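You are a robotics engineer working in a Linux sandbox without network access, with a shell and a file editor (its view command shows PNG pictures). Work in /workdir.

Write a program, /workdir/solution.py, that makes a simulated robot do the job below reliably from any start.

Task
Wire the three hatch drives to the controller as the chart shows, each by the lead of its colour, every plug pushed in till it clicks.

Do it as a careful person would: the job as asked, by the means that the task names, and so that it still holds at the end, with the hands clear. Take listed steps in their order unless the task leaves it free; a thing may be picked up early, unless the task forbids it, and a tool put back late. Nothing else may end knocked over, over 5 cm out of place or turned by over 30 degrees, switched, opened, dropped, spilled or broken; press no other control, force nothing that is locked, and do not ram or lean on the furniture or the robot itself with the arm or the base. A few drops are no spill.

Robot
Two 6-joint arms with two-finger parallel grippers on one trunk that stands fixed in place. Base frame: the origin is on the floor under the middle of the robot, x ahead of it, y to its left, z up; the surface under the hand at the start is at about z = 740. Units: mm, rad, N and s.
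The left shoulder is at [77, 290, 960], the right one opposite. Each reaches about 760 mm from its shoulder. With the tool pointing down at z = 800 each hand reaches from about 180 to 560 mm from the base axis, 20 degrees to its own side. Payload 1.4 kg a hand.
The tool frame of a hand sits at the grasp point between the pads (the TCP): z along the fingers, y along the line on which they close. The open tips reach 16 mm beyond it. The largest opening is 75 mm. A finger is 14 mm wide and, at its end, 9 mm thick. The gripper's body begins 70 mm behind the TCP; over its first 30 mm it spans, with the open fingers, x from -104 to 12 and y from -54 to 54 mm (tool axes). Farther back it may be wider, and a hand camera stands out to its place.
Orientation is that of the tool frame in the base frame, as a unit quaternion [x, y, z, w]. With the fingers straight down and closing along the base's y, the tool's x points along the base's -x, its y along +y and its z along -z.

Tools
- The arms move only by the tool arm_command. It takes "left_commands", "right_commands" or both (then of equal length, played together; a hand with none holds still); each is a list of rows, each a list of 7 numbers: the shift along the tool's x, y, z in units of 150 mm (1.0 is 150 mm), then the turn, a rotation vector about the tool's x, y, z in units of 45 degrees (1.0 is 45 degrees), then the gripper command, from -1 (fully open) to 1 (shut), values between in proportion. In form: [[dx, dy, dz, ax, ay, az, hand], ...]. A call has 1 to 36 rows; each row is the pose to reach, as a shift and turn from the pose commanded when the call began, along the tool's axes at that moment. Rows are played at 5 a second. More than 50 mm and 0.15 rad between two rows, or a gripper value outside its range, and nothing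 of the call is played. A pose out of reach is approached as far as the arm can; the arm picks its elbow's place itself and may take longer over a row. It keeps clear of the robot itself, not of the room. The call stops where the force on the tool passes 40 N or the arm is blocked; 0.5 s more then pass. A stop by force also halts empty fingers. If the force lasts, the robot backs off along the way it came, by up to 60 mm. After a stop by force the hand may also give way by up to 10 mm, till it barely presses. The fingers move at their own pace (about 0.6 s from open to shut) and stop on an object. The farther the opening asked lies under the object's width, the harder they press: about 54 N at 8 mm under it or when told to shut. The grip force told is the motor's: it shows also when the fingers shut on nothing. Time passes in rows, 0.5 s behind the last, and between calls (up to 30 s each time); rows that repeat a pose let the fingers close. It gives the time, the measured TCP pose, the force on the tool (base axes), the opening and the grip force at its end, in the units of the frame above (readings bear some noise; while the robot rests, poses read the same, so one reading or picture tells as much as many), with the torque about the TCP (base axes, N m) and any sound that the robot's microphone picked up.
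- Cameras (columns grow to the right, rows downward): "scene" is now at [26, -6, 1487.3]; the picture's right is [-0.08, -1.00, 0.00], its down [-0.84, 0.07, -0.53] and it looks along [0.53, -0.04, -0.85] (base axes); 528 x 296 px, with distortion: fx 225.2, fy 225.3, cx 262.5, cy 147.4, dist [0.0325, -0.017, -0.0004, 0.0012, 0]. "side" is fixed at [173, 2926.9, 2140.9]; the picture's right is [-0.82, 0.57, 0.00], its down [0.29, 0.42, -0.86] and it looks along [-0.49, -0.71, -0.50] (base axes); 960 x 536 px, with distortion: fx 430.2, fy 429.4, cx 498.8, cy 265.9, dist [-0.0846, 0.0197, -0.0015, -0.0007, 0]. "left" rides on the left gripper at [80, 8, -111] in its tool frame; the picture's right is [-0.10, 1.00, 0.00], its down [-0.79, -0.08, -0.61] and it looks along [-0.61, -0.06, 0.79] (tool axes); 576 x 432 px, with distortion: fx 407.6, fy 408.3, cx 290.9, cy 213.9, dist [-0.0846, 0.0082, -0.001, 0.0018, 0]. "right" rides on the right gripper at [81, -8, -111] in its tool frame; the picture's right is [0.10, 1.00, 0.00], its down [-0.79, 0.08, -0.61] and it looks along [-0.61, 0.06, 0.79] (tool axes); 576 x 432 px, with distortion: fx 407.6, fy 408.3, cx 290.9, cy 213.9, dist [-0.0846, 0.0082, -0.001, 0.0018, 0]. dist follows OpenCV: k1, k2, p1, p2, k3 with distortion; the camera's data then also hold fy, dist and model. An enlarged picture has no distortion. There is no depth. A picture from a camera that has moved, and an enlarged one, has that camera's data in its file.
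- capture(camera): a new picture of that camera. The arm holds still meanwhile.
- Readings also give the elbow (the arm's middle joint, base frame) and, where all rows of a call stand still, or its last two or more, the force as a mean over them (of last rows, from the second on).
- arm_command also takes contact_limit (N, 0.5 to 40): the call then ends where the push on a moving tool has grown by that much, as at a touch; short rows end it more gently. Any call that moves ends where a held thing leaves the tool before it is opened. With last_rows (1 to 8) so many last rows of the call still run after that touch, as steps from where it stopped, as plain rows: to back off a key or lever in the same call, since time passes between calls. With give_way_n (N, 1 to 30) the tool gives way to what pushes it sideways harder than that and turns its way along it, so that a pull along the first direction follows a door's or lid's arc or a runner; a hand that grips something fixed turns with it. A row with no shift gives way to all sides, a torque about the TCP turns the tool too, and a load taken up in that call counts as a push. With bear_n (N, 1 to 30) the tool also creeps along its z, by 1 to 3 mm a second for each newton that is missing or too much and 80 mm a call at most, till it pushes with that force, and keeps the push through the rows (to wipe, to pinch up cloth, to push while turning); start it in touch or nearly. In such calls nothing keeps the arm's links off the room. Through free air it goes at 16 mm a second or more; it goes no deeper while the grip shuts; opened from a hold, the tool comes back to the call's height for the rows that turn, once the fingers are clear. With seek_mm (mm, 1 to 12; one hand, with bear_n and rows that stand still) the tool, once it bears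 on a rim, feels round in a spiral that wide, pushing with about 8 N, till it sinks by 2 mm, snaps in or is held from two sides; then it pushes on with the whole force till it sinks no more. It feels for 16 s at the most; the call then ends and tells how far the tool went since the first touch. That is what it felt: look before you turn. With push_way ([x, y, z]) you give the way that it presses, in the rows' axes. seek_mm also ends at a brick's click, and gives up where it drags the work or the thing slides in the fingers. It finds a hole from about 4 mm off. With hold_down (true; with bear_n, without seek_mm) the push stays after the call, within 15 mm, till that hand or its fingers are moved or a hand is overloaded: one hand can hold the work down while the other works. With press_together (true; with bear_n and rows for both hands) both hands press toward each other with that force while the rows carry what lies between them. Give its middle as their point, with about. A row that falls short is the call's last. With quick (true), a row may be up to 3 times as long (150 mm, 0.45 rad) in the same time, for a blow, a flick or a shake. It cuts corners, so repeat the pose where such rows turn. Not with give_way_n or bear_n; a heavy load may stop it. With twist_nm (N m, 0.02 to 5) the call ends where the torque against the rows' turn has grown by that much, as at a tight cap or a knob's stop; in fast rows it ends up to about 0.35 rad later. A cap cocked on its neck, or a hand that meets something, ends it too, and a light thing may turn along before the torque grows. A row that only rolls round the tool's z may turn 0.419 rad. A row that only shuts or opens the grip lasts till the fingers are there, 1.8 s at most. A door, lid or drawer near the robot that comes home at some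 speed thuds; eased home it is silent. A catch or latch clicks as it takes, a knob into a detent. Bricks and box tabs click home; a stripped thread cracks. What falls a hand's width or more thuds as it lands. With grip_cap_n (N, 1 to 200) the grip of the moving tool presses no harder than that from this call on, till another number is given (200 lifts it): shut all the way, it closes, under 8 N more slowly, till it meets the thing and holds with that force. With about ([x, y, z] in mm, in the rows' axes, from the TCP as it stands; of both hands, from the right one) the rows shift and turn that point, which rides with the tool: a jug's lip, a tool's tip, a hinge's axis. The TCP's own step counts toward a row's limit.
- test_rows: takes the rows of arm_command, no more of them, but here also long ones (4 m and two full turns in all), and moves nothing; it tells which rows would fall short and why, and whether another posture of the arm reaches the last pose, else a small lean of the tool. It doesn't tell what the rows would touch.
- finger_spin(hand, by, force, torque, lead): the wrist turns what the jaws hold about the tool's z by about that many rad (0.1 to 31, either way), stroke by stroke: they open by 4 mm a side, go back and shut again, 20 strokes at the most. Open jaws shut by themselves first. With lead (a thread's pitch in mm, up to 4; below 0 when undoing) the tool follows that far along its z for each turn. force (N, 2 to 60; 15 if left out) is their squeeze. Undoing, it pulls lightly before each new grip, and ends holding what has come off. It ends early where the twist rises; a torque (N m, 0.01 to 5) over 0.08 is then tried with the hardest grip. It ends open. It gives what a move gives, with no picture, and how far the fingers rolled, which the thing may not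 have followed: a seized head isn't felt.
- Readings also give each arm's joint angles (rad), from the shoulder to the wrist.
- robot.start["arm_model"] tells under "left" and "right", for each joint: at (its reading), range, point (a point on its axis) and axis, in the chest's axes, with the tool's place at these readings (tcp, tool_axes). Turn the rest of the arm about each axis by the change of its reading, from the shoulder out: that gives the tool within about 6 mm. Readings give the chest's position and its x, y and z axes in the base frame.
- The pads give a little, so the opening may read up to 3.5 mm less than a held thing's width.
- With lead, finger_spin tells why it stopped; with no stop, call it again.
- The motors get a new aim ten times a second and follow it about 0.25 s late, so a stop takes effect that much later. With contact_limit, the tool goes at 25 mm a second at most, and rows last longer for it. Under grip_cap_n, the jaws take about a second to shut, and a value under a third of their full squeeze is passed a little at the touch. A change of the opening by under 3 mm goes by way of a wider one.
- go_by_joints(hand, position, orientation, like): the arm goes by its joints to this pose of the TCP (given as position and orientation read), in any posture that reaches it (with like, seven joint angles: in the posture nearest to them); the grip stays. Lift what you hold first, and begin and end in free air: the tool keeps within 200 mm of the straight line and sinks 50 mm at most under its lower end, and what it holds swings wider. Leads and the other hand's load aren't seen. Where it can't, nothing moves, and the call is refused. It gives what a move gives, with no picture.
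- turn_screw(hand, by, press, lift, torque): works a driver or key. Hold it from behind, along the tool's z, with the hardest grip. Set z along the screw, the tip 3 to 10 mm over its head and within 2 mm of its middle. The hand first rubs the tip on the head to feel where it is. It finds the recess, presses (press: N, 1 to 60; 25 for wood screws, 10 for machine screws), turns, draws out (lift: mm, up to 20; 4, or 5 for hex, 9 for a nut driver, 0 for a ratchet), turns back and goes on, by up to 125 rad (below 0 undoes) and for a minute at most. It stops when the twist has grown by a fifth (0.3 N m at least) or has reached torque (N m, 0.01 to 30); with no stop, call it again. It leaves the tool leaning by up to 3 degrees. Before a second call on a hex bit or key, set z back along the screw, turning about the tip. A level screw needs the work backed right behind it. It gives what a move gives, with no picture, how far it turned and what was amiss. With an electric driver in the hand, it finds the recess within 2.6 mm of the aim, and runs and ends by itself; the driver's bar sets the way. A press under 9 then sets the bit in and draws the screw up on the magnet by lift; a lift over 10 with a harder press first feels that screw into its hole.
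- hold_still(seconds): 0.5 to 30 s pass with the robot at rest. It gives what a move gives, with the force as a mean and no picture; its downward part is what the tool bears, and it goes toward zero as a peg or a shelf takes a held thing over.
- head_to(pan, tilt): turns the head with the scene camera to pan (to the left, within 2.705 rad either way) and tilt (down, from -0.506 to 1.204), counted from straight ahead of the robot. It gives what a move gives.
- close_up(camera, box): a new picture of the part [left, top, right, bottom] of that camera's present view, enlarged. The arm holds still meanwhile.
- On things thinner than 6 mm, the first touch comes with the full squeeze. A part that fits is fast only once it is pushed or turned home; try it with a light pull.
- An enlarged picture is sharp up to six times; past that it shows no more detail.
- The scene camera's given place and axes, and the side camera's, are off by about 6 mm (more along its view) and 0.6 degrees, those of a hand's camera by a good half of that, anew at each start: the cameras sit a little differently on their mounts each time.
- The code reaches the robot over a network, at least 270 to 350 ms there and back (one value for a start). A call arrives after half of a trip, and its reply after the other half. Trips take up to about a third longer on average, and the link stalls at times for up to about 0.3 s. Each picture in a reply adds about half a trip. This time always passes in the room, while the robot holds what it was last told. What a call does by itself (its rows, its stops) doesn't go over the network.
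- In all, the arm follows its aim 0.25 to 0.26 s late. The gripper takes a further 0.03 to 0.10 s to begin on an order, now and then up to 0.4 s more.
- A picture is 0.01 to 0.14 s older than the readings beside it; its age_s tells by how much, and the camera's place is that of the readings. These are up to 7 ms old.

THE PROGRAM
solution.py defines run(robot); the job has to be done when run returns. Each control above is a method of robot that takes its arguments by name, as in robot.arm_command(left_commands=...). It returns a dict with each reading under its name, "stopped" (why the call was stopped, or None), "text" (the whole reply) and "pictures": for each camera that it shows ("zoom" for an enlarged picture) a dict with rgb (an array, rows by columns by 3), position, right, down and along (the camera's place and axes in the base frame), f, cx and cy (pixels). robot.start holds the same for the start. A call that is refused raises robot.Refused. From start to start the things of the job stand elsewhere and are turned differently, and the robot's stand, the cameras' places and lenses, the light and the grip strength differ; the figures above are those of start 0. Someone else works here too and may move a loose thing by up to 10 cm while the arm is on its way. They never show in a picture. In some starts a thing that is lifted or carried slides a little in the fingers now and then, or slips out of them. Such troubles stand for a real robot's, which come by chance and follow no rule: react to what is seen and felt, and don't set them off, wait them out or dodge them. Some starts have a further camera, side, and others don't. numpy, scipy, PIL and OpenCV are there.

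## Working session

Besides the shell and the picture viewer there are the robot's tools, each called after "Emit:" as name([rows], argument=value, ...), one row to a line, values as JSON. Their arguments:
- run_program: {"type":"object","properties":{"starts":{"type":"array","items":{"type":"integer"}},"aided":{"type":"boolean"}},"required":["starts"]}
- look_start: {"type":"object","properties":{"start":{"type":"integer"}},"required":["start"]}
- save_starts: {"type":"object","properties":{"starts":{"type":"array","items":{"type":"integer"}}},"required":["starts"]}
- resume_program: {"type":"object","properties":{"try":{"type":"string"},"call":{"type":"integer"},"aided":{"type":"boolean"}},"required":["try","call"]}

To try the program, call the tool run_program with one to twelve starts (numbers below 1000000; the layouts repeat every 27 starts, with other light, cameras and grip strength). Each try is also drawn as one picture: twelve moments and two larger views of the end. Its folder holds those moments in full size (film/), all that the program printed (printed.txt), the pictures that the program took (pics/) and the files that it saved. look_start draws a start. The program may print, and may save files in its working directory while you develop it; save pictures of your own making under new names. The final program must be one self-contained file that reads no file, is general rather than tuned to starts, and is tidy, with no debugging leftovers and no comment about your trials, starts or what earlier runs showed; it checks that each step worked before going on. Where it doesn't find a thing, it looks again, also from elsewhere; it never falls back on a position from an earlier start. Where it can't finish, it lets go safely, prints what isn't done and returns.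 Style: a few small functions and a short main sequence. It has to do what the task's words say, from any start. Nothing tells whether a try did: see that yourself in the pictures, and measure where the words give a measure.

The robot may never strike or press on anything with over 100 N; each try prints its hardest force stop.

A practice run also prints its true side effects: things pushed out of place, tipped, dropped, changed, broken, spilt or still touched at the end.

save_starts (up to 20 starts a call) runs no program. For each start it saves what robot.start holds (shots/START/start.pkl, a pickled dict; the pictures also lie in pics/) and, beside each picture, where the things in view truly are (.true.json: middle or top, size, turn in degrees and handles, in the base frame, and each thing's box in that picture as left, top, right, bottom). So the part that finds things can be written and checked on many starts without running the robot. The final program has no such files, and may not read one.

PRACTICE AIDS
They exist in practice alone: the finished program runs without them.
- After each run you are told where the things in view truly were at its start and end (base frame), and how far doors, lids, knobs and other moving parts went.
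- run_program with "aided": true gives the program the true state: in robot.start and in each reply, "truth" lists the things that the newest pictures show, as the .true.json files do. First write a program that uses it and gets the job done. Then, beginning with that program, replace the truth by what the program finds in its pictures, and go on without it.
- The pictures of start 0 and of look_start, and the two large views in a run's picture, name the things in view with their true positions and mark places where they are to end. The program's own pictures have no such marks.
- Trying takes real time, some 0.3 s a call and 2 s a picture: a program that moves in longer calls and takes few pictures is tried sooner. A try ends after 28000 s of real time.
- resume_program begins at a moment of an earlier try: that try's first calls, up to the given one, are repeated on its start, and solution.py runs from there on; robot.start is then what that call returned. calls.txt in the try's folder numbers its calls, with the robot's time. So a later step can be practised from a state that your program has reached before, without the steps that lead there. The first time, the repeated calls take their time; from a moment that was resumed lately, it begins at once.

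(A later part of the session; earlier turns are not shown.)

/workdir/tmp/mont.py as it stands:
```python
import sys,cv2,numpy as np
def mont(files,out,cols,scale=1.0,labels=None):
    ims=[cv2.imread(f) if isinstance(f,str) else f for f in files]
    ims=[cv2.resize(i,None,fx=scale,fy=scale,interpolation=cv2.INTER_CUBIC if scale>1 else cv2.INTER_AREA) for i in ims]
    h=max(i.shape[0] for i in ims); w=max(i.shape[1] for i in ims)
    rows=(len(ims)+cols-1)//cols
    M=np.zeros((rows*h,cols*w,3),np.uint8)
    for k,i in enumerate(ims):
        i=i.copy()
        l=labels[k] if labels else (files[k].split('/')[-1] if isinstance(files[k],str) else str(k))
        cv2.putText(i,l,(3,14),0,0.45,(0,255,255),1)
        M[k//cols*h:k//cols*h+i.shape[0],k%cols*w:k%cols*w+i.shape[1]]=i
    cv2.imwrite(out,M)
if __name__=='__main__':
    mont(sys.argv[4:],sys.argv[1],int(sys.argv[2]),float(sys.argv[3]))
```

Emit:
run_program(starts=[0,1,2,3,4,5,6,7,8,9,10,11], aided=true)

```text
start 0: the program ran to its end; ended at 28 s after 26 calls; force stops 0; side effects: none; picture: runs/006_start0/film.png
truly, at the start (base frame, mm): red lead middle [342.0, -54.0, 743.0]; red plug middle [362.0, 249.0, 747.0], turned 169.0 degrees; red plug middle [316.0, -357.0, 747.0], turned -157.0 degrees; yellow lead middle [458.0, 101.0, 744.0]; yellow plug middle [377.0, 387.0, 747.0], turned 36.0 degrees; yellow plug middle [517.0, -192.0, 748.0], turned -86.0 degrees; blue lead middle [473.0, 86.0, 744.0]; blue plug middle [435.0, 380.0, 747.0], turned -47.0 degrees; blue plug middle [469.0, -198.0, 747.0], turned -85.0 degrees
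truly, at the end (base frame, mm): red lead middle [342.0, -54.0, 743.0]; red plug middle [362.0, 249.0, 747.0], turned 169.0 degrees; red plug middle [316.0, -357.0, 747.0], turned -157.0 degrees; yellow lead middle [458.0, 101.0, 744.0]; yellow plug middle [377.0, 387.0, 747.0], turned 36.0 degrees; yellow plug middle [517.0, -192.0, 748.0], turned -86.0 degrees; blue lead middle [473.0, 86.0, 744.0]; blue plug middle [435.0, 380.0, 747.0], turned -47.0 degrees; blue plug middle [469.0, -198.0, 747.0], turned -85.0 degrees

start 1: the program ran to its end; ended at 31 s after 26 calls; force stops 0; side effects: none; picture: runs/006_start1/film.png
truly, at the start (base frame, mm): red lead middle [463.0, -164.0, 744.0]; red plug middle [522.0, 133.0, 747.0], turned 144.0 degrees; red plug middle [427.0, -464.0, 747.0], turned 132.0 degrees; yellow lead middle [374.0, -51.0, 743.0]; yellow plug middle [413.0, 251.0, 747.0], turned -53.0 degrees; yellow plug middle [341.0, -353.0, 747.0], turned 122.0 degrees; blue lead middle [473.0, -144.0, 743.0]; blue plug middle [456.0, 159.0, 747.0], turned -17.0 degrees; blue plug middle [490.0, -445.0, 747.0], turned -109.0 degrees
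truly, at the end (base frame, mm): red lead middle [463.0, -164.0, 744.0]; red plug middle [522.0, 133.0, 747.0], turned 144.0 degrees; yellow lead middle [374.0, -51.0, 743.0]; yellow plug middle [413.0, 251.0, 747.0], turned -53.0 degrees; yellow plug middle [341.0, -353.0, 747.0], turned 122.0 degrees; blue lead middle [473.0, -144.0, 743.0]; blue plug middle [456.0, 159.0, 747.0], turned -17.0 degrees

start 2: the program ran to its end; ended at 29 s after 26 calls; force stops 0; side effects: none; picture: runs/006_start2/film.png
truly, at the start (base frame, mm): red lead middle [369.0, -100.0, 745.0]; red plug middle [371.0, 196.0, 747.0], turned -111.0 degrees; red plug middle [325.0, -381.0, 748.0], turned -119.0 degrees; yellow lead middle [352.0, -44.0, 744.0]; yellow plug middle [280.0, 242.0, 747.0], turned -35.0 degrees; yellow plug middle [370.0, -339.0, 747.0], turned 68.0 degrees; blue lead middle [433.0, -41.0, 743.0]; blue plug middle [431.0, 263.0, 747.0], turned -62.0 degrees; blue plug middle [430.0, -344.0, 747.0], turned -124.0 degrees
truly, at the end (base frame, mm): red lead middle [369.0, -100.0, 745.0]; red plug middle [371.0, 196.0, 747.0], turned -111.0 degrees; red plug middle [325.0, -381.0, 748.0], turned -119.0 degrees; yellow lead middle [352.0, -44.0, 744.0]; yellow plug middle [280.0, 242.0, 747.0], turned -35.0 degrees; yellow plug middle [370.0, -339.0, 747.0], turned 68.0 degrees; blue lead middle [433.0, -41.0, 743.0]; blue plug middle [431.0, 263.0, 747.0], turned -62.0 degrees; blue plug middle [430.0, -344.0, 747.0], turned -124.0 degrees

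start 3: the program ran to its end; ended at 33 s after 26 calls; force stops 0; side effects: none; picture: runs/006_start3/film.png
truly, at the start (base frame, mm): red lead middle [399.0, -88.0, 743.0]; red plug middle [346.0, 207.0, 747.0], turned -93.0 degrees; red plug middle [451.0, -383.0, 747.0], turned -101.0 degrees; yellow lead middle [297.0, -10.0, 743.0]; yellow plug middle [275.0, 292.0, 747.0], turned -42.0 degrees; yellow plug middle [325.0, -313.0, 747.0], turned 134.0 degrees; blue lead middle [434.0, -20.0, 744.0]; blue plug middle [454.0, 281.0, 747.0], turned -72.0 degrees; blue plug middle [381.0, -317.0, 747.0], turned -152.0 degrees
truly, at the end (base frame, mm): red lead middle [399.0, -88.0, 743.0]; red plug middle [346.0, 207.0, 747.0], turned -93.0 degrees; red plug middle [451.0, -383.0, 747.0], turned -101.0 degrees; yellow lead middle [297.0, -10.0, 743.0]; yellow plug middle [275.0, 292.0, 747.0], turned -42.0 degrees; yellow plug middle [325.0, -313.0, 747.0], turned 134.0 degrees; blue lead middle [434.0, -20.0, 744.0]; blue plug middle [454.0, 281.0, 747.0], turned -72.0 degrees; blue plug middle [381.0, -317.0, 747.0], turned -152.0 degrees

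start 4: the program ran to its end; ended at 29 s after 26 calls; force stops 0; side effects: none; picture: runs/006_start4/film.png
truly, at the start (base frame, mm): red lead middle [283.0, -90.0, 743.0]; red plug middle [336.0, 209.0, 747.0], turned 162.0 degrees; red plug middle [225.0, -388.0, 747.0], turned -163.0 degrees; yellow lead middle [354.0, -112.0, 743.0]; yellow plug middle [412.0, 185.0, 747.0], turned -164.0 degrees; yellow plug middle [292.0, -406.0, 747.0], turned -122.0 degrees; blue lead middle [383.0, 21.0, 744.0]; blue plug middle [380.0, 316.0, 747.0], turned -76.0 degrees; blue plug middle [360.0, -257.0, 747.0], turned -60.0 degrees; wiring chart middle [709.0, -329.0, 873.0], turned -88.0 degrees
truly, at the end (base frame, mm): red lead middle [283.0, -90.0, 743.0]; red plug middle [336.0, 209.0, 747.0], turned 162.0 degrees; red plug middle [225.0, -388.0, 747.0], turned -163.0 degrees; yellow lead middle [354.0, -112.0, 743.0]; yellow plug middle [412.0, 185.0, 747.0], turned -164.0 degrees; yellow plug middle [292.0, -406.0, 747.0], turned -122.0 degrees; blue lead middle [383.0, 21.0, 744.0]; blue plug middle [380.0, 316.0, 747.0], turned -76.0 degrees; blue plug middle [360.0, -257.0, 747.0], turned -60.0 degrees; wiring chart middle [709.0, -329.0, 873.0], turned -88.0 degrees

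start 5: the program ran to its end; ended at 30 s after 26 calls; force stops 0; side effects: none; picture: runs/006_start5/film.png
truly, at the start (base frame, mm): red lead middle [415.0, 51.0, 743.0]; red plug middle [398.0, 354.0, 747.0], turned -126.0 degrees; red plug middle [427.0, -252.0, 747.0], turned 170.0 degrees; yellow lead middle [360.0, -104.0, 743.0]; yellow plug middle [321.0, 197.0, 747.0], turned 90.0 degrees; yellow plug middle [405.0, -404.0, 747.0], turned 98.0 degrees; blue lead middle [396.0, 5.0, 744.0]; blue plug middle [450.0, 297.0, 747.0], turned -179.0 degrees; blue plug middle [365.0, -292.0, 747.0], turned -77.0 degrees
truly, at the end (base frame, mm): red lead middle [415.0, 51.0, 743.0]; red plug middle [398.0, 354.0, 747.0], turned -126.0 degrees; red plug middle [427.0, -252.0, 747.0], turned 170.0 degrees; yellow lead middle [360.0, -104.0, 743.0]; yellow plug middle [321.0, 197.0, 747.0], turned 90.0 degrees; yellow plug middle [405.0, -404.0, 747.0], turned 98.0 degrees; blue lead middle [396.0, 5.0, 744.0]; blue plug middle [450.0, 297.0, 747.0], turned -179.0 degrees; blue plug middle [365.0, -292.0, 747.0], turned -77.0 degrees

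start 6: the program ran to its end; ended at 29 s after 26 calls; force stops 0; side effects: none; picture: runs/006_start6/film.png
truly, at the start (base frame, mm): red lead middle [317.0, 53.0, 743.0]; red plug middle [330.0, -249.0, 747.0], turned 102.0 degrees; yellow lead middle [296.0, 156.0, 743.0]; yellow plug middle [285.0, -147.0, 747.0], turned -133.0 degrees; blue lead middle [370.0, 23.0, 743.0]; blue plug middle [348.0, 326.0, 747.0], turned -58.0 degrees; blue plug middle [386.0, -280.0, 747.0], turned -120.0 degrees
truly, at the end (base frame, mm): red lead middle [317.0, 53.0, 743.0]; red plug middle [330.0, -249.0, 747.0], turned 102.0 degrees; yellow lead middle [296.0, 156.0, 743.0]; yellow plug middle [285.0, -147.0, 747.0], turned -133.0 degrees; blue lead middle [370.0, 23.0, 743.0]; blue plug middle [348.0, 326.0, 747.0], turned -58.0 degrees; blue plug middle [386.0, -280.0, 747.0], turned -120.0 degrees; wiring chart middle [718.0, -224.0, 873.0], turned -102.0 degrees

start 7: the program ran to its end; ended at 30 s after 26 calls; force stops 0; side effects: none; picture: runs/006_start7/film.png
truly, at the start (base frame, mm): red lead middle [406.0, -29.0, 743.0]; red plug middle [375.0, 269.0, 747.0], turned -87.0 degrees; red plug middle [426.0, -330.0, 747.0], turned -122.0 degrees; yellow lead middle [331.0, -166.0, 743.0]; yellow plug middle [317.0, 137.0, 747.0], turned -93.0 degrees; yellow plug middle [352.0, -469.0, 747.0], turned -78.0 degrees; blue lead middle [374.0, -153.0, 743.0]; blue plug middle [356.0, 147.0, 747.0], turned -82.0 degrees; blue plug middle [416.0, -450.0, 747.0], turned -90.0 degrees
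truly, at the end (base frame, mm): red lead middle [406.0, -29.0, 743.0]; red plug middle [375.0, 269.0, 747.0], turned -87.0 degrees; red plug middle [426.0, -330.0, 747.0], turned -122.0 degrees; yellow lead middle [331.0, -166.0, 743.0]; yellow plug middle [317.0, 137.0, 747.0], turned -93.0 degrees; yellow plug middle [352.0, -469.0, 747.0], turned -78.0 degrees; blue lead middle [374.0, -153.0, 743.0]; blue plug middle [356.0, 147.0, 747.0], turned -82.0 degrees; blue plug middle [416.0, -450.0, 747.0], turned -90.0 degrees

start 8: the program ran to its end; ended at 30 s after 26 calls; force stops 0; side effects: none; picture: runs/006_start8/film.png
truly, at the start (base frame, mm): red lead middle [404.0, 166.0, 744.0]; red plug middle [409.0, -134.0, 747.0], turned -177.0 degrees; yellow lead middle [383.0, 34.0, 744.0]; yellow plug middle [392.0, 333.0, 747.0], turned -169.0 degrees; yellow plug middle [386.0, -261.0, 747.0], turned -76.0 degrees; blue lead middle [501.0, 145.0, 743.0]; blue plug middle [495.0, 449.0, 747.0], turned -61.0 degrees; blue plug middle [501.0, -159.0, 747.0], turned -123.0 degrees
truly, at the end (base frame, mm): red lead middle [404.0, 166.0, 744.0]; red plug middle [409.0, -134.0, 747.0], turned -177.0 degrees; yellow lead middle [383.0, 34.0, 744.0]; yellow plug middle [392.0, 333.0, 747.0], turned -169.0 degrees; yellow plug middle [386.0, -261.0, 747.0], turned -76.0 degrees; blue lead middle [501.0, 145.0, 743.0]; blue plug middle [501.0, -159.0, 747.0], turned -123.0 degrees

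start 9: the program ran to its end; ended at 30 s after 26 calls; force stops 0; side effects: none; picture: runs/006_start9/film.png
truly, at the start (base frame, mm): red lead middle [388.0, -7.0, 743.0]; red plug middle [421.0, 295.0, 748.0], turned -103.0 degrees; red plug middle [371.0, -309.0, 747.0], turned 93.0 degrees; yellow lead middle [423.0, 84.0, 743.0]; yellow plug middle [383.0, 386.0, 747.0], turned -142.0 degrees; yellow plug middle [466.0, -216.0, 747.0], turned -168.0 degrees; blue lead middle [452.0, 20.0, 743.0]; blue plug middle [443.0, 323.0, 747.0], turned 178.0 degrees; blue plug middle [456.0, -283.0, 747.0], turned -92.0 degrees; wiring chart middle [745.0, -263.0, 873.0], turned -88.0 degrees
truly, at the end (base frame, mm): red lead middle [388.0, -7.0, 743.0]; red plug middle [421.0, 295.0, 748.0], turned -103.0 degrees; red plug middle [371.0, -309.0, 747.0], turned 93.0 degrees; yellow lead middle [423.0, 84.0, 743.0]; yellow plug middle [383.0, 386.0, 747.0], turned -142.0 degrees; yellow plug middle [466.0, -216.0, 747.0], turned -168.0 degrees; blue lead middle [452.0, 20.0, 743.0]; blue plug middle [443.0, 323.0, 747.0], turned 178.0 degrees; blue plug middle [456.0, -283.0, 747.0], turned -92.0 degrees

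start 10: the program ran to its end; ended at 32 s after 26 calls; force stops 0; side effects: none; picture: runs/006_start10/film.png
truly, at the start (base frame, mm): red lead middle [428.0, -4.0, 743.0]; red plug middle [414.0, 299.0, 747.0], turned 158.0 degrees; red plug middle [436.0, -308.0, 747.0], turned -166.0 degrees; yellow lead middle [382.0, 153.0, 744.0]; yellow plug middle [354.0, -147.0, 747.0], turned 118.0 degrees; blue lead middle [377.0, 25.0, 743.0]; blue plug middle [370.0, 328.0, 747.0], turned 64.0 degrees; blue plug middle [379.0, -278.0, 747.0], turned 78.0 degrees
truly, at the end (base frame, mm): red lead middle [428.0, -4.0, 743.0]; red plug middle [414.0, 299.0, 747.0], turned 158.0 degrees; red plug middle [436.0, -308.0, 747.0], turned -166.0 degrees; yellow lead middle [382.0, 153.0, 744.0]; yellow plug middle [354.0, -147.0, 747.0], turned 118.0 degrees; blue lead middle [377.0, 25.0, 743.0]; blue plug middle [370.0, 328.0, 747.0], turned 64.0 degrees; blue plug middle [379.0, -278.0, 747.0], turned 78.0 degrees

start 11: the program ran to its end; ended at 32 s after 26 calls; force stops 0; side effects: none; picture: runs/006_start11/film.png
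truly, at the start (base frame, mm): red lead middle [386.0, 37.0, 743.0]; red plug middle [387.0, -263.0, 747.0], turned -151.0 degrees; yellow lead middle [246.0, -164.0, 743.0]; yellow plug middle [272.0, 138.0, 747.0], turned -51.0 degrees; blue lead middle [414.0, -81.0, 744.0]; blue plug middle [410.0, 217.0, 747.0], turned -89.0 degrees; blue plug middle [377.0, -364.0, 747.0], turned -55.0 degrees
truly, at the end (base frame, mm): red lead middle [386.0, 37.0, 743.0]; red plug middle [371.0, 340.0, 747.0], turned -20.0 degrees; red plug middle [387.0, -263.0, 747.0], turned -151.0 degrees; yellow lead middle [246.0, -164.0, 743.0]; yellow plug middle [272.0, 138.0, 747.0], turned -51.0 degrees; blue lead middle [414.0, -81.0, 744.0]; blue plug middle [410.0, 217.0, 747.0], turned -89.0 degrees; blue plug middle [377.0, -364.0, 747.0], turned -55.0 degrees
```

Emit:
run_program(starts=[12,13,14,15,16,17,18,19,20,21,22,23], aided=true)

```text
start 12: the program ran to its end; ended at 29 s after 26 calls; force stops 0; side effects: none; picture: runs/007_start12/film.png
truly, at the start (base frame, mm): red lead middle [454.0, 10.0, 744.0]; red plug middle [512.0, 292.0, 747.0], turned -118.0 degrees; red plug middle [388.0, -276.0, 748.0], turned -105.0 degrees; yellow lead middle [360.0, -207.0, 743.0]; yellow plug middle [365.0, 96.0, 747.0], turned -142.0 degrees; yellow plug middle [390.0, -505.0, 747.0], turned -72.0 degrees; blue lead middle [421.0, -167.0, 743.0]; blue plug middle [476.0, 128.0, 747.0], turned 21.0 degrees; blue plug middle [356.0, -461.0, 748.0], turned -104.0 degrees
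truly, at the end (base frame, mm): red lead middle [454.0, 10.0, 744.0]; red plug middle [512.0, 292.0, 747.0], turned -118.0 degrees; red plug middle [388.0, -276.0, 748.0], turned -105.0 degrees; yellow lead middle [360.0, -207.0, 743.0]; yellow plug middle [365.0, 96.0, 747.0], turned -142.0 degrees; blue lead middle [421.0, -167.0, 743.0]; blue plug middle [476.0, 128.0, 747.0], turned 21.0 degrees

start 13: the program ran to its end; ended at 29 s after 26 calls; force stops 0; side effects: none; picture: runs/007_start13/film.png
truly, at the start (base frame, mm): red lead middle [399.0, 12.0, 743.0]; red plug middle [413.0, 303.0, 747.0], turned -118.0 degrees; red plug middle [381.0, -285.0, 747.0], turned -104.0 degrees; yellow lead middle [392.0, 99.0, 744.0]; yellow plug middle [426.0, -202.0, 747.0], turned -144.0 degrees; blue lead middle [515.0, 71.0, 743.0]; blue plug middle [504.0, 374.0, 747.0], turned -60.0 degrees; blue plug middle [520.0, -233.0, 747.0], turned -122.0 degrees
truly, at the end (base frame, mm): red lead middle [399.0, 12.0, 743.0]; red plug middle [413.0, 303.0, 747.0], turned -118.0 degrees; red plug middle [381.0, -285.0, 747.0], turned -104.0 degrees; yellow lead middle [392.0, 99.0, 744.0]; yellow plug middle [367.0, 401.0, 747.0], turned -28.0 degrees; yellow plug middle [426.0, -202.0, 747.0], turned -144.0 degrees; blue lead middle [515.0, 71.0, 743.0]; blue plug middle [504.0, 374.0, 747.0], turned -60.0 degrees

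start 14: the program ran to its end; ended at 29 s after 26 calls; force stops 0; side effects: none; picture: runs/007_start14/film.png
truly, at the start (base frame, mm): red lead middle [349.0, -32.0, 744.0]; red plug middle [419.0, 256.0, 747.0], turned 26.0 degrees; red plug middle [306.0, -325.0, 747.0], turned -119.0 degrees; yellow lead middle [360.0, 60.0, 743.0]; yellow plug middle [363.0, 357.0, 747.0], turned 24.0 degrees; yellow plug middle [362.0, -242.0, 747.0], turned 102.0 degrees; blue lead middle [465.0, 110.0, 743.0]; blue plug middle [447.0, 413.0, 747.0], turned -59.0 degrees; blue plug middle [477.0, -194.0, 747.0], turned -121.0 degrees
truly, at the end (base frame, mm): red lead middle [349.0, -32.0, 744.0]; red plug middle [419.0, 256.0, 747.0], turned 26.0 degrees; red plug middle [306.0, -325.0, 747.0], turned -119.0 degrees; yellow lead middle [360.0, 60.0, 743.0]; yellow plug middle [363.0, 357.0, 747.0], turned 24.0 degrees; yellow plug middle [362.0, -242.0, 747.0], turned 102.0 degrees; blue lead middle [465.0, 110.0, 743.0]; blue plug middle [447.0, 413.0, 747.0], turned -59.0 degrees; blue plug middle [477.0, -194.0, 747.0], turned -121.0 degrees

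start 15: the program ran to its end; ended at 31 s after 26 calls; force stops 0; side effects: none; picture: runs/007_start15/film.png
truly, at the start (base frame, mm): red lead middle [434.0, -48.0, 744.0]; red plug middle [468.0, 253.0, 747.0], turned -82.0 degrees; red plug middle [363.0, -341.0, 747.0], turned -145.0 degrees; yellow lead middle [332.0, -112.0, 743.0]; yellow plug middle [406.0, 182.0, 747.0], turned -119.0 degrees; blue lead middle [382.0, -74.0, 743.0]; blue plug middle [329.0, 222.0, 747.0], turned -69.0 degrees; blue plug middle [416.0, -373.0, 747.0], turned -75.0 degrees; wiring chart middle [748.0, -286.0, 873.0], turned -94.0 degrees
truly, at the end (base frame, mm): red lead middle [434.0, -48.0, 744.0]; red plug middle [363.0, -341.0, 747.0], turned -145.0 degrees; yellow lead middle [332.0, -112.0, 743.0]; yellow plug middle [406.0, 182.0, 747.0], turned -119.0 degrees; blue lead middle [382.0, -74.0, 743.0]; blue plug middle [329.0, 222.0, 747.0], turned -69.0 degrees; blue plug middle [416.0, -373.0, 747.0], turned -75.0 degrees

start 16: the program ran to its end; ended at 30 s after 26 calls; force stops 0; side effects: none; picture: runs/007_start16/film.png
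truly, at the start (base frame, mm): red lead middle [430.0, -83.0, 744.0]; red plug middle [380.0, 215.0, 747.0], turned -59.0 degrees; red plug middle [469.0, -382.0, 747.0], turned -102.0 degrees; yellow lead middle [364.0, -52.0, 744.0]; yellow plug middle [310.0, 243.0, 747.0], turned -53.0 degrees; yellow plug middle [404.0, -351.0, 747.0], turned 178.0 degrees; blue lead middle [391.0, 18.0, 743.0]; blue plug middle [438.0, 315.0, 747.0], turned -109.0 degrees; blue plug middle [323.0, -278.0, 747.0], turned -140.0 degrees
truly, at the end (base frame, mm): red lead middle [430.0, -83.0, 744.0]; red plug middle [380.0, 215.0, 747.0], turned -59.0 degrees; red plug middle [469.0, -382.0, 747.0], turned -102.0 degrees; yellow lead middle [364.0, -52.0, 744.0]; yellow plug middle [310.0, 243.0, 747.0], turned -53.0 degrees; yellow plug middle [404.0, -351.0, 747.0], turned 178.0 degrees; blue lead middle [391.0, 18.0, 743.0]; blue plug middle [438.0, 315.0, 747.0], turned -109.0 degrees; blue plug middle [323.0, -278.0, 747.0], turned -140.0 degrees

start 17: the program ran to its end; ended at 30 s after 26 calls; force stops 0; side effects: none; picture: runs/007_start17/film.png
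truly, at the start (base frame, mm): red lead middle [413.0, -183.0, 743.0]; red plug middle [363.0, 115.0, 747.0], turned -83.0 degrees; red plug middle [450.0, -485.0, 747.0], turned -137.0 degrees; yellow lead middle [289.0, -36.0, 743.0]; yellow plug middle [297.0, 268.0, 747.0], turned -47.0 degrees; yellow plug middle [286.0, -340.0, 747.0], turned 128.0 degrees; blue lead middle [376.0, -132.0, 744.0]; blue plug middle [409.0, 163.0, 747.0], turned 98.0 degrees; blue plug middle [324.0, -428.0, 747.0], turned -131.0 degrees
truly, at the end (base frame, mm): red lead middle [413.0, -183.0, 743.0]; red plug middle [363.0, 115.0, 747.0], turned -83.0 degrees; red plug middle [450.0, -485.0, 747.0], turned -137.0 degrees; yellow lead middle [289.0, -36.0, 743.0]; yellow plug middle [297.0, 268.0, 747.0], turned -47.0 degrees; yellow plug middle [286.0, -340.0, 747.0], turned 128.0 degrees; blue lead middle [376.0, -132.0, 744.0]; blue plug middle [409.0, 163.0, 747.0], turned 98.0 degrees; blue plug middle [324.0, -428.0, 747.0], turned -131.0 degrees

start 18: the program ran to its end; ended at 30 s after 26 calls; force stops 0; side effects: none; picture: runs/007_start18/film.png
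truly, at the start (base frame, mm): red lead middle [386.0, 27.0, 744.0]; red plug middle [419.0, 327.0, 747.0], turned 7.0 degrees; red plug middle [378.0, -272.0, 747.0], turned -120.0 degrees; yellow lead middle [357.0, -122.0, 743.0]; yellow plug middle [327.0, 180.0, 747.0], turned 151.0 degrees; yellow plug middle [395.0, -424.0, 747.0], turned -101.0 degrees; blue lead middle [364.0, -47.0, 744.0]; blue plug middle [356.0, 250.0, 747.0], turned 109.0 degrees; blue plug middle [424.0, -341.0, 747.0], turned 53.0 degrees
truly, at the end (base frame, mm): red lead middle [386.0, 27.0, 744.0]; red plug middle [419.0, 327.0, 747.0], turned 7.0 degrees; red plug middle [378.0, -272.0, 747.0], turned -120.0 degrees; yellow lead middle [357.0, -122.0, 743.0]; yellow plug middle [327.0, 180.0, 747.0], turned 151.0 degrees; blue lead middle [364.0, -47.0, 744.0]; blue plug middle [356.0, 250.0, 747.0], turned 109.0 degrees; blue plug middle [424.0, -341.0, 747.0], turned 53.0 degrees

start 19: the program ran to its end; ended at 29 s after 26 calls; force stops 0; side effects: none; picture: runs/007_start19/film.png
truly, at the start (base frame, mm): red lead middle [344.0, 28.0, 744.0]; red plug middle [356.0, 320.0, 747.0], turned -165.0 degrees; red plug middle [366.0, -265.0, 747.0], turned -114.0 degrees; yellow lead middle [245.0, 161.0, 743.0]; yellow plug middle [260.0, -142.0, 747.0], turned 131.0 degrees; blue lead middle [335.0, 144.0, 743.0]; blue plug middle [289.0, 441.0, 747.0], turned -71.0 degrees; blue plug middle [381.0, -153.0, 747.0], turned -71.0 degrees
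truly, at the end (base frame, mm): red lead middle [344.0, 28.0, 744.0]; red plug middle [356.0, 320.0, 747.0], turned -165.0 degrees; red plug middle [366.0, -265.0, 747.0], turned -114.0 degrees; yellow lead middle [245.0, 161.0, 743.0]; yellow plug middle [260.0, -142.0, 747.0], turned 131.0 degrees; blue lead middle [335.0, 144.0, 743.0]; blue plug middle [381.0, -153.0, 747.0], turned -71.0 degrees; wiring chart middle [724.0, -213.0, 873.0], turned -98.0 degrees

start 20: the program ran to its end; ended at 29 s after 26 calls; force stops 0; side effects: none; picture: runs/007_start20/film.png
truly, at the start (base frame, mm): red lead middle [366.0, -160.0, 744.0]; red plug middle [392.0, 129.0, 747.0], turned -11.0 degrees; red plug middle [440.0, -447.0, 747.0], turned 180.0 degrees; yellow lead middle [396.0, -162.0, 743.0]; yellow plug middle [437.0, 137.0, 747.0], turned -131.0 degrees; yellow plug middle [359.0, -462.0, 747.0], turned -87.0 degrees; blue lead middle [476.0, -59.0, 743.0]; blue plug middle [468.0, 244.0, 747.0], turned -60.0 degrees; blue plug middle [479.0, -363.0, 747.0], turned -122.0 degrees
truly, at the end (base frame, mm): red lead middle [366.0, -160.0, 744.0]; red plug middle [392.0, 129.0, 747.0], turned -11.0 degrees; yellow lead middle [396.0, -162.0, 743.0]; yellow plug middle [437.0, 137.0, 747.0], turned -131.0 degrees; blue lead middle [476.0, -59.0, 743.0]; blue plug middle [479.0, -363.0, 747.0], turned -122.0 degrees

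start 21: the program ran to its end; ended at 30 s after 26 calls; force stops 0; side effects: none; picture: runs/007_start21/film.png
truly, at the start (base frame, mm): red lead middle [361.0, 65.0, 743.0]; red plug middle [379.0, -239.0, 749.0], turned 8.0 degrees; yellow lead middle [296.0, -88.0, 743.0]; yellow plug middle [274.0, 215.0, 747.0], turned -42.0 degrees; yellow plug middle [324.0, -390.0, 747.0], turned 133.0 degrees; blue lead middle [348.0, -108.0, 743.0]; blue plug middle [315.0, 193.0, 747.0], turned -68.0 degrees; blue plug middle [376.0, -410.0, 747.0], turned -175.0 degrees
truly, at the end (base frame, mm): red lead middle [361.0, 65.0, 743.0]; red plug middle [344.0, 369.0, 747.0], turned 132.0 degrees; red plug middle [379.0, -239.0, 749.0], turned 8.0 degrees; yellow lead middle [296.0, -88.0, 743.0]; yellow plug middle [274.0, 215.0, 747.0], turned -42.0 degrees; yellow plug middle [324.0, -390.0, 747.0], turned 133.0 degrees; blue lead middle [348.0, -108.0, 743.0]; blue plug middle [315.0, 193.0, 747.0], turned -68.0 degrees; blue plug middle [376.0, -410.0, 747.0], turned -175.0 degrees

start 22: the program ran to its end; ended at 31 s after 26 calls; force stops 0; side effects: none; picture: runs/007_start22/film.png
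truly, at the start (base frame, mm): red lead middle [463.0, -174.0, 744.0]; red plug middle [417.0, 123.0, 747.0], turned 41.0 degrees; red plug middle [497.0, -473.0, 747.0], turned -147.0 degrees; yellow lead middle [372.0, -177.0, 743.0]; yellow plug middle [365.0, 126.0, 747.0], turned -44.0 degrees; yellow plug middle [385.0, -481.0, 747.0], turned 131.0 degrees; blue lead middle [477.0, -82.0, 743.0]; blue plug middle [466.0, 219.0, 747.0], turned -94.0 degrees; blue plug middle [466.0, -377.0, 748.0], turned -104.0 degrees
truly, at the end (base frame, mm): red lead middle [463.0, -174.0, 744.0]; red plug middle [417.0, 123.0, 747.0], turned 41.0 degrees; red plug middle [497.0, -473.0, 747.0], turned -147.0 degrees; yellow lead middle [372.0, -177.0, 743.0]; yellow plug middle [365.0, 126.0, 747.0], turned -44.0 degrees; yellow plug middle [385.0, -481.0, 747.0], turned 131.0 degrees; blue lead middle [477.0, -82.0, 743.0]; blue plug middle [466.0, 219.0, 747.0], turned -94.0 degrees; blue plug middle [466.0, -377.0, 748.0], turned -104.0 degrees

start 23: the program ran to its end; ended at 30 s after 26 calls; force stops 0; side effects: none; picture: runs/007_start23/film.png
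truly, at the start (base frame, mm): red lead middle [413.0, 32.0, 743.0]; red plug middle [407.0, 336.0, 747.0], turned 119.0 degrees; red plug middle [413.0, -272.0, 747.0], turned -167.0 degrees; yellow lead middle [326.0, -39.0, 744.0]; yellow plug middle [331.0, 259.0, 747.0], turned -74.0 degrees; yellow plug middle [339.0, -340.0, 747.0], turned -179.0 degrees; blue lead middle [351.0, -25.0, 743.0]; blue plug middle [420.0, 268.0, 747.0], turned -91.0 degrees; blue plug middle [278.0, -319.0, 747.0], turned -147.0 degrees; wiring chart middle [713.0, -306.0, 873.0], turned -82.0 degrees
truly, at the end (base frame, mm): red lead middle [413.0, 32.0, 743.0]; red plug middle [407.0, 336.0, 747.0], turned 119.0 degrees; red plug middle [413.0, -272.0, 747.0], turned -167.0 degrees; yellow lead middle [326.0, -39.0, 744.0]; yellow plug middle [331.0, 259.0, 747.0], turned -74.0 degrees; yellow plug middle [339.0, -340.0, 747.0], turned -179.0 degrees; blue lead middle [351.0, -25.0, 743.0]; blue plug middle [420.0, 268.0, 747.0], turned -91.0 degrees; blue plug middle [278.0, -319.0, 747.0], turned -147.0 degrees; wiring chart middle [713.0, -306.0, 873.0], turned -82.0 degrees
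```

Emit:
run_program(starts=[24,25,26], aided=true)

```text
start 24: the program ran to its end; ended at 30 s after 26 calls; force stops 0; side effects: none; picture: runs/008_start24/film.png
truly, at the start (base frame, mm): red lead middle [348.0, -26.0, 743.0]; red plug middle [412.0, 272.0, 747.0], turned 96.0 degrees; red plug middle [278.0, -321.0, 747.0], turned 111.0 degrees; yellow lead middle [281.0, 73.0, 743.0]; yellow plug middle [336.0, 372.0, 747.0], turned -56.0 degrees; yellow plug middle [232.0, -227.0, 747.0], turned 119.0 degrees; blue lead middle [347.0, -11.0, 744.0]; blue plug middle [359.0, 292.0, 747.0], turned -123.0 degrees; blue plug middle [333.0, -313.0, 747.0], turned -1.0 degrees; wiring chart middle [697.0, -275.0, 873.0], turned -88.0 degrees
truly, at the end (base frame, mm): red lead middle [348.0, -26.0, 743.0]; red plug middle [412.0, 272.0, 747.0], turned 96.0 degrees; red plug middle [278.0, -321.0, 747.0], turned 111.0 degrees; yellow lead middle [281.0, 73.0, 743.0]; yellow plug middle [336.0, 372.0, 747.0], turned -56.0 degrees; yellow plug middle [232.0, -227.0, 747.0], turned 119.0 degrees; blue lead middle [347.0, -11.0, 744.0]; blue plug middle [359.0, 292.0, 747.0], turned -123.0 degrees; blue plug middle [333.0, -313.0, 747.0], turned -1.0 degrees; wiring chart middle [697.0, -275.0, 873.0], turned -88.0 degrees

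start 25: the program ran to its end; ended at 28 s after 26 calls; force stops 0; side effects: none; picture: runs/008_start25/film.png
truly, at the start (base frame, mm): red lead middle [410.0, -113.0, 744.0]; red plug middle [382.0, 187.0, 747.0], turned -56.0 degrees; red plug middle [420.0, -411.0, 747.0], turned 107.0 degrees; yellow lead middle [437.0, -172.0, 744.0]; yellow plug middle [498.0, 125.0, 747.0], turned -116.0 degrees; yellow plug middle [378.0, -470.0, 747.0], turned 75.0 degrees; blue lead middle [486.0, -27.0, 743.0]; blue plug middle [444.0, 274.0, 747.0], turned 46.0 degrees; blue plug middle [524.0, -327.0, 747.0], turned 68.0 degrees
truly, at the end (base frame, mm): red lead middle [410.0, -113.0, 744.0]; red plug middle [382.0, 187.0, 747.0], turned -56.0 degrees; red plug middle [420.0, -411.0, 747.0], turned 107.0 degrees; yellow lead middle [437.0, -172.0, 744.0]; yellow plug middle [498.0, 125.0, 747.0], turned -116.0 degrees; yellow plug middle [378.0, -470.0, 747.0], turned 75.0 degrees; blue lead middle [486.0, -27.0, 743.0]; blue plug middle [444.0, 274.0, 747.0], turned 46.0 degrees; blue plug middle [524.0, -327.0, 747.0], turned 68.0 degrees

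start 26: the program ran to its end; ended at 30 s after 26 calls; force stops 0; side effects: none; picture: runs/008_start26/film.png
truly, at the start (base frame, mm): red lead middle [310.0, 4.0, 743.0]; red plug middle [287.0, 307.0, 747.0], turned 177.0 degrees; red plug middle [328.0, -299.0, 747.0], turned -149.0 degrees; yellow lead middle [236.0, -36.0, 743.0]; yellow plug middle [240.0, 268.0, 747.0], turned -47.0 degrees; blue lead middle [391.0, -57.0, 743.0]; blue plug middle [356.0, 245.0, 747.0], turned -55.0 degrees; blue plug middle [421.0, -359.0, 747.0], turned -117.0 degrees
truly, at the end (base frame, mm): red lead middle [310.0, 4.0, 743.0]; red plug middle [287.0, 307.0, 747.0], turned 177.0 degrees; red plug middle [328.0, -299.0, 747.0], turned -149.0 degrees; yellow lead middle [236.0, -36.0, 743.0]; yellow plug middle [240.0, 268.0, 747.0], turned -47.0 degrees; blue lead middle [391.0, -57.0, 743.0]; blue plug middle [356.0, 245.0, 747.0], turned -55.0 degrees; blue plug middle [421.0, -359.0, 747.0], turned -117.0 degrees; wiring chart middle [715.0, -293.0, 873.0], turned -93.0 degrees
```

```bash
cd /workdir; python3 -c "
import sys,glob,cv2; sys.path.insert(0,'tmp')
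from mont import mont
ims=[]
for i in range(27):
    d=glob.glob(f'runs/00[678]_start{i}')[0]
    f=sorted(glob.glob(d+'/pics/*right.png'))[3]
    ims.append(cv2.imread(f)[::-1,::-1][140:,:].copy())
mont(ims,'tmp/m.png',5,.62,[str(i) for i in range(27)])
"; python3 tmp/mont.py tmp/m2.png 2 .8 runs/006_start0/pics/*zoom.png
```

```text
(no output)
```

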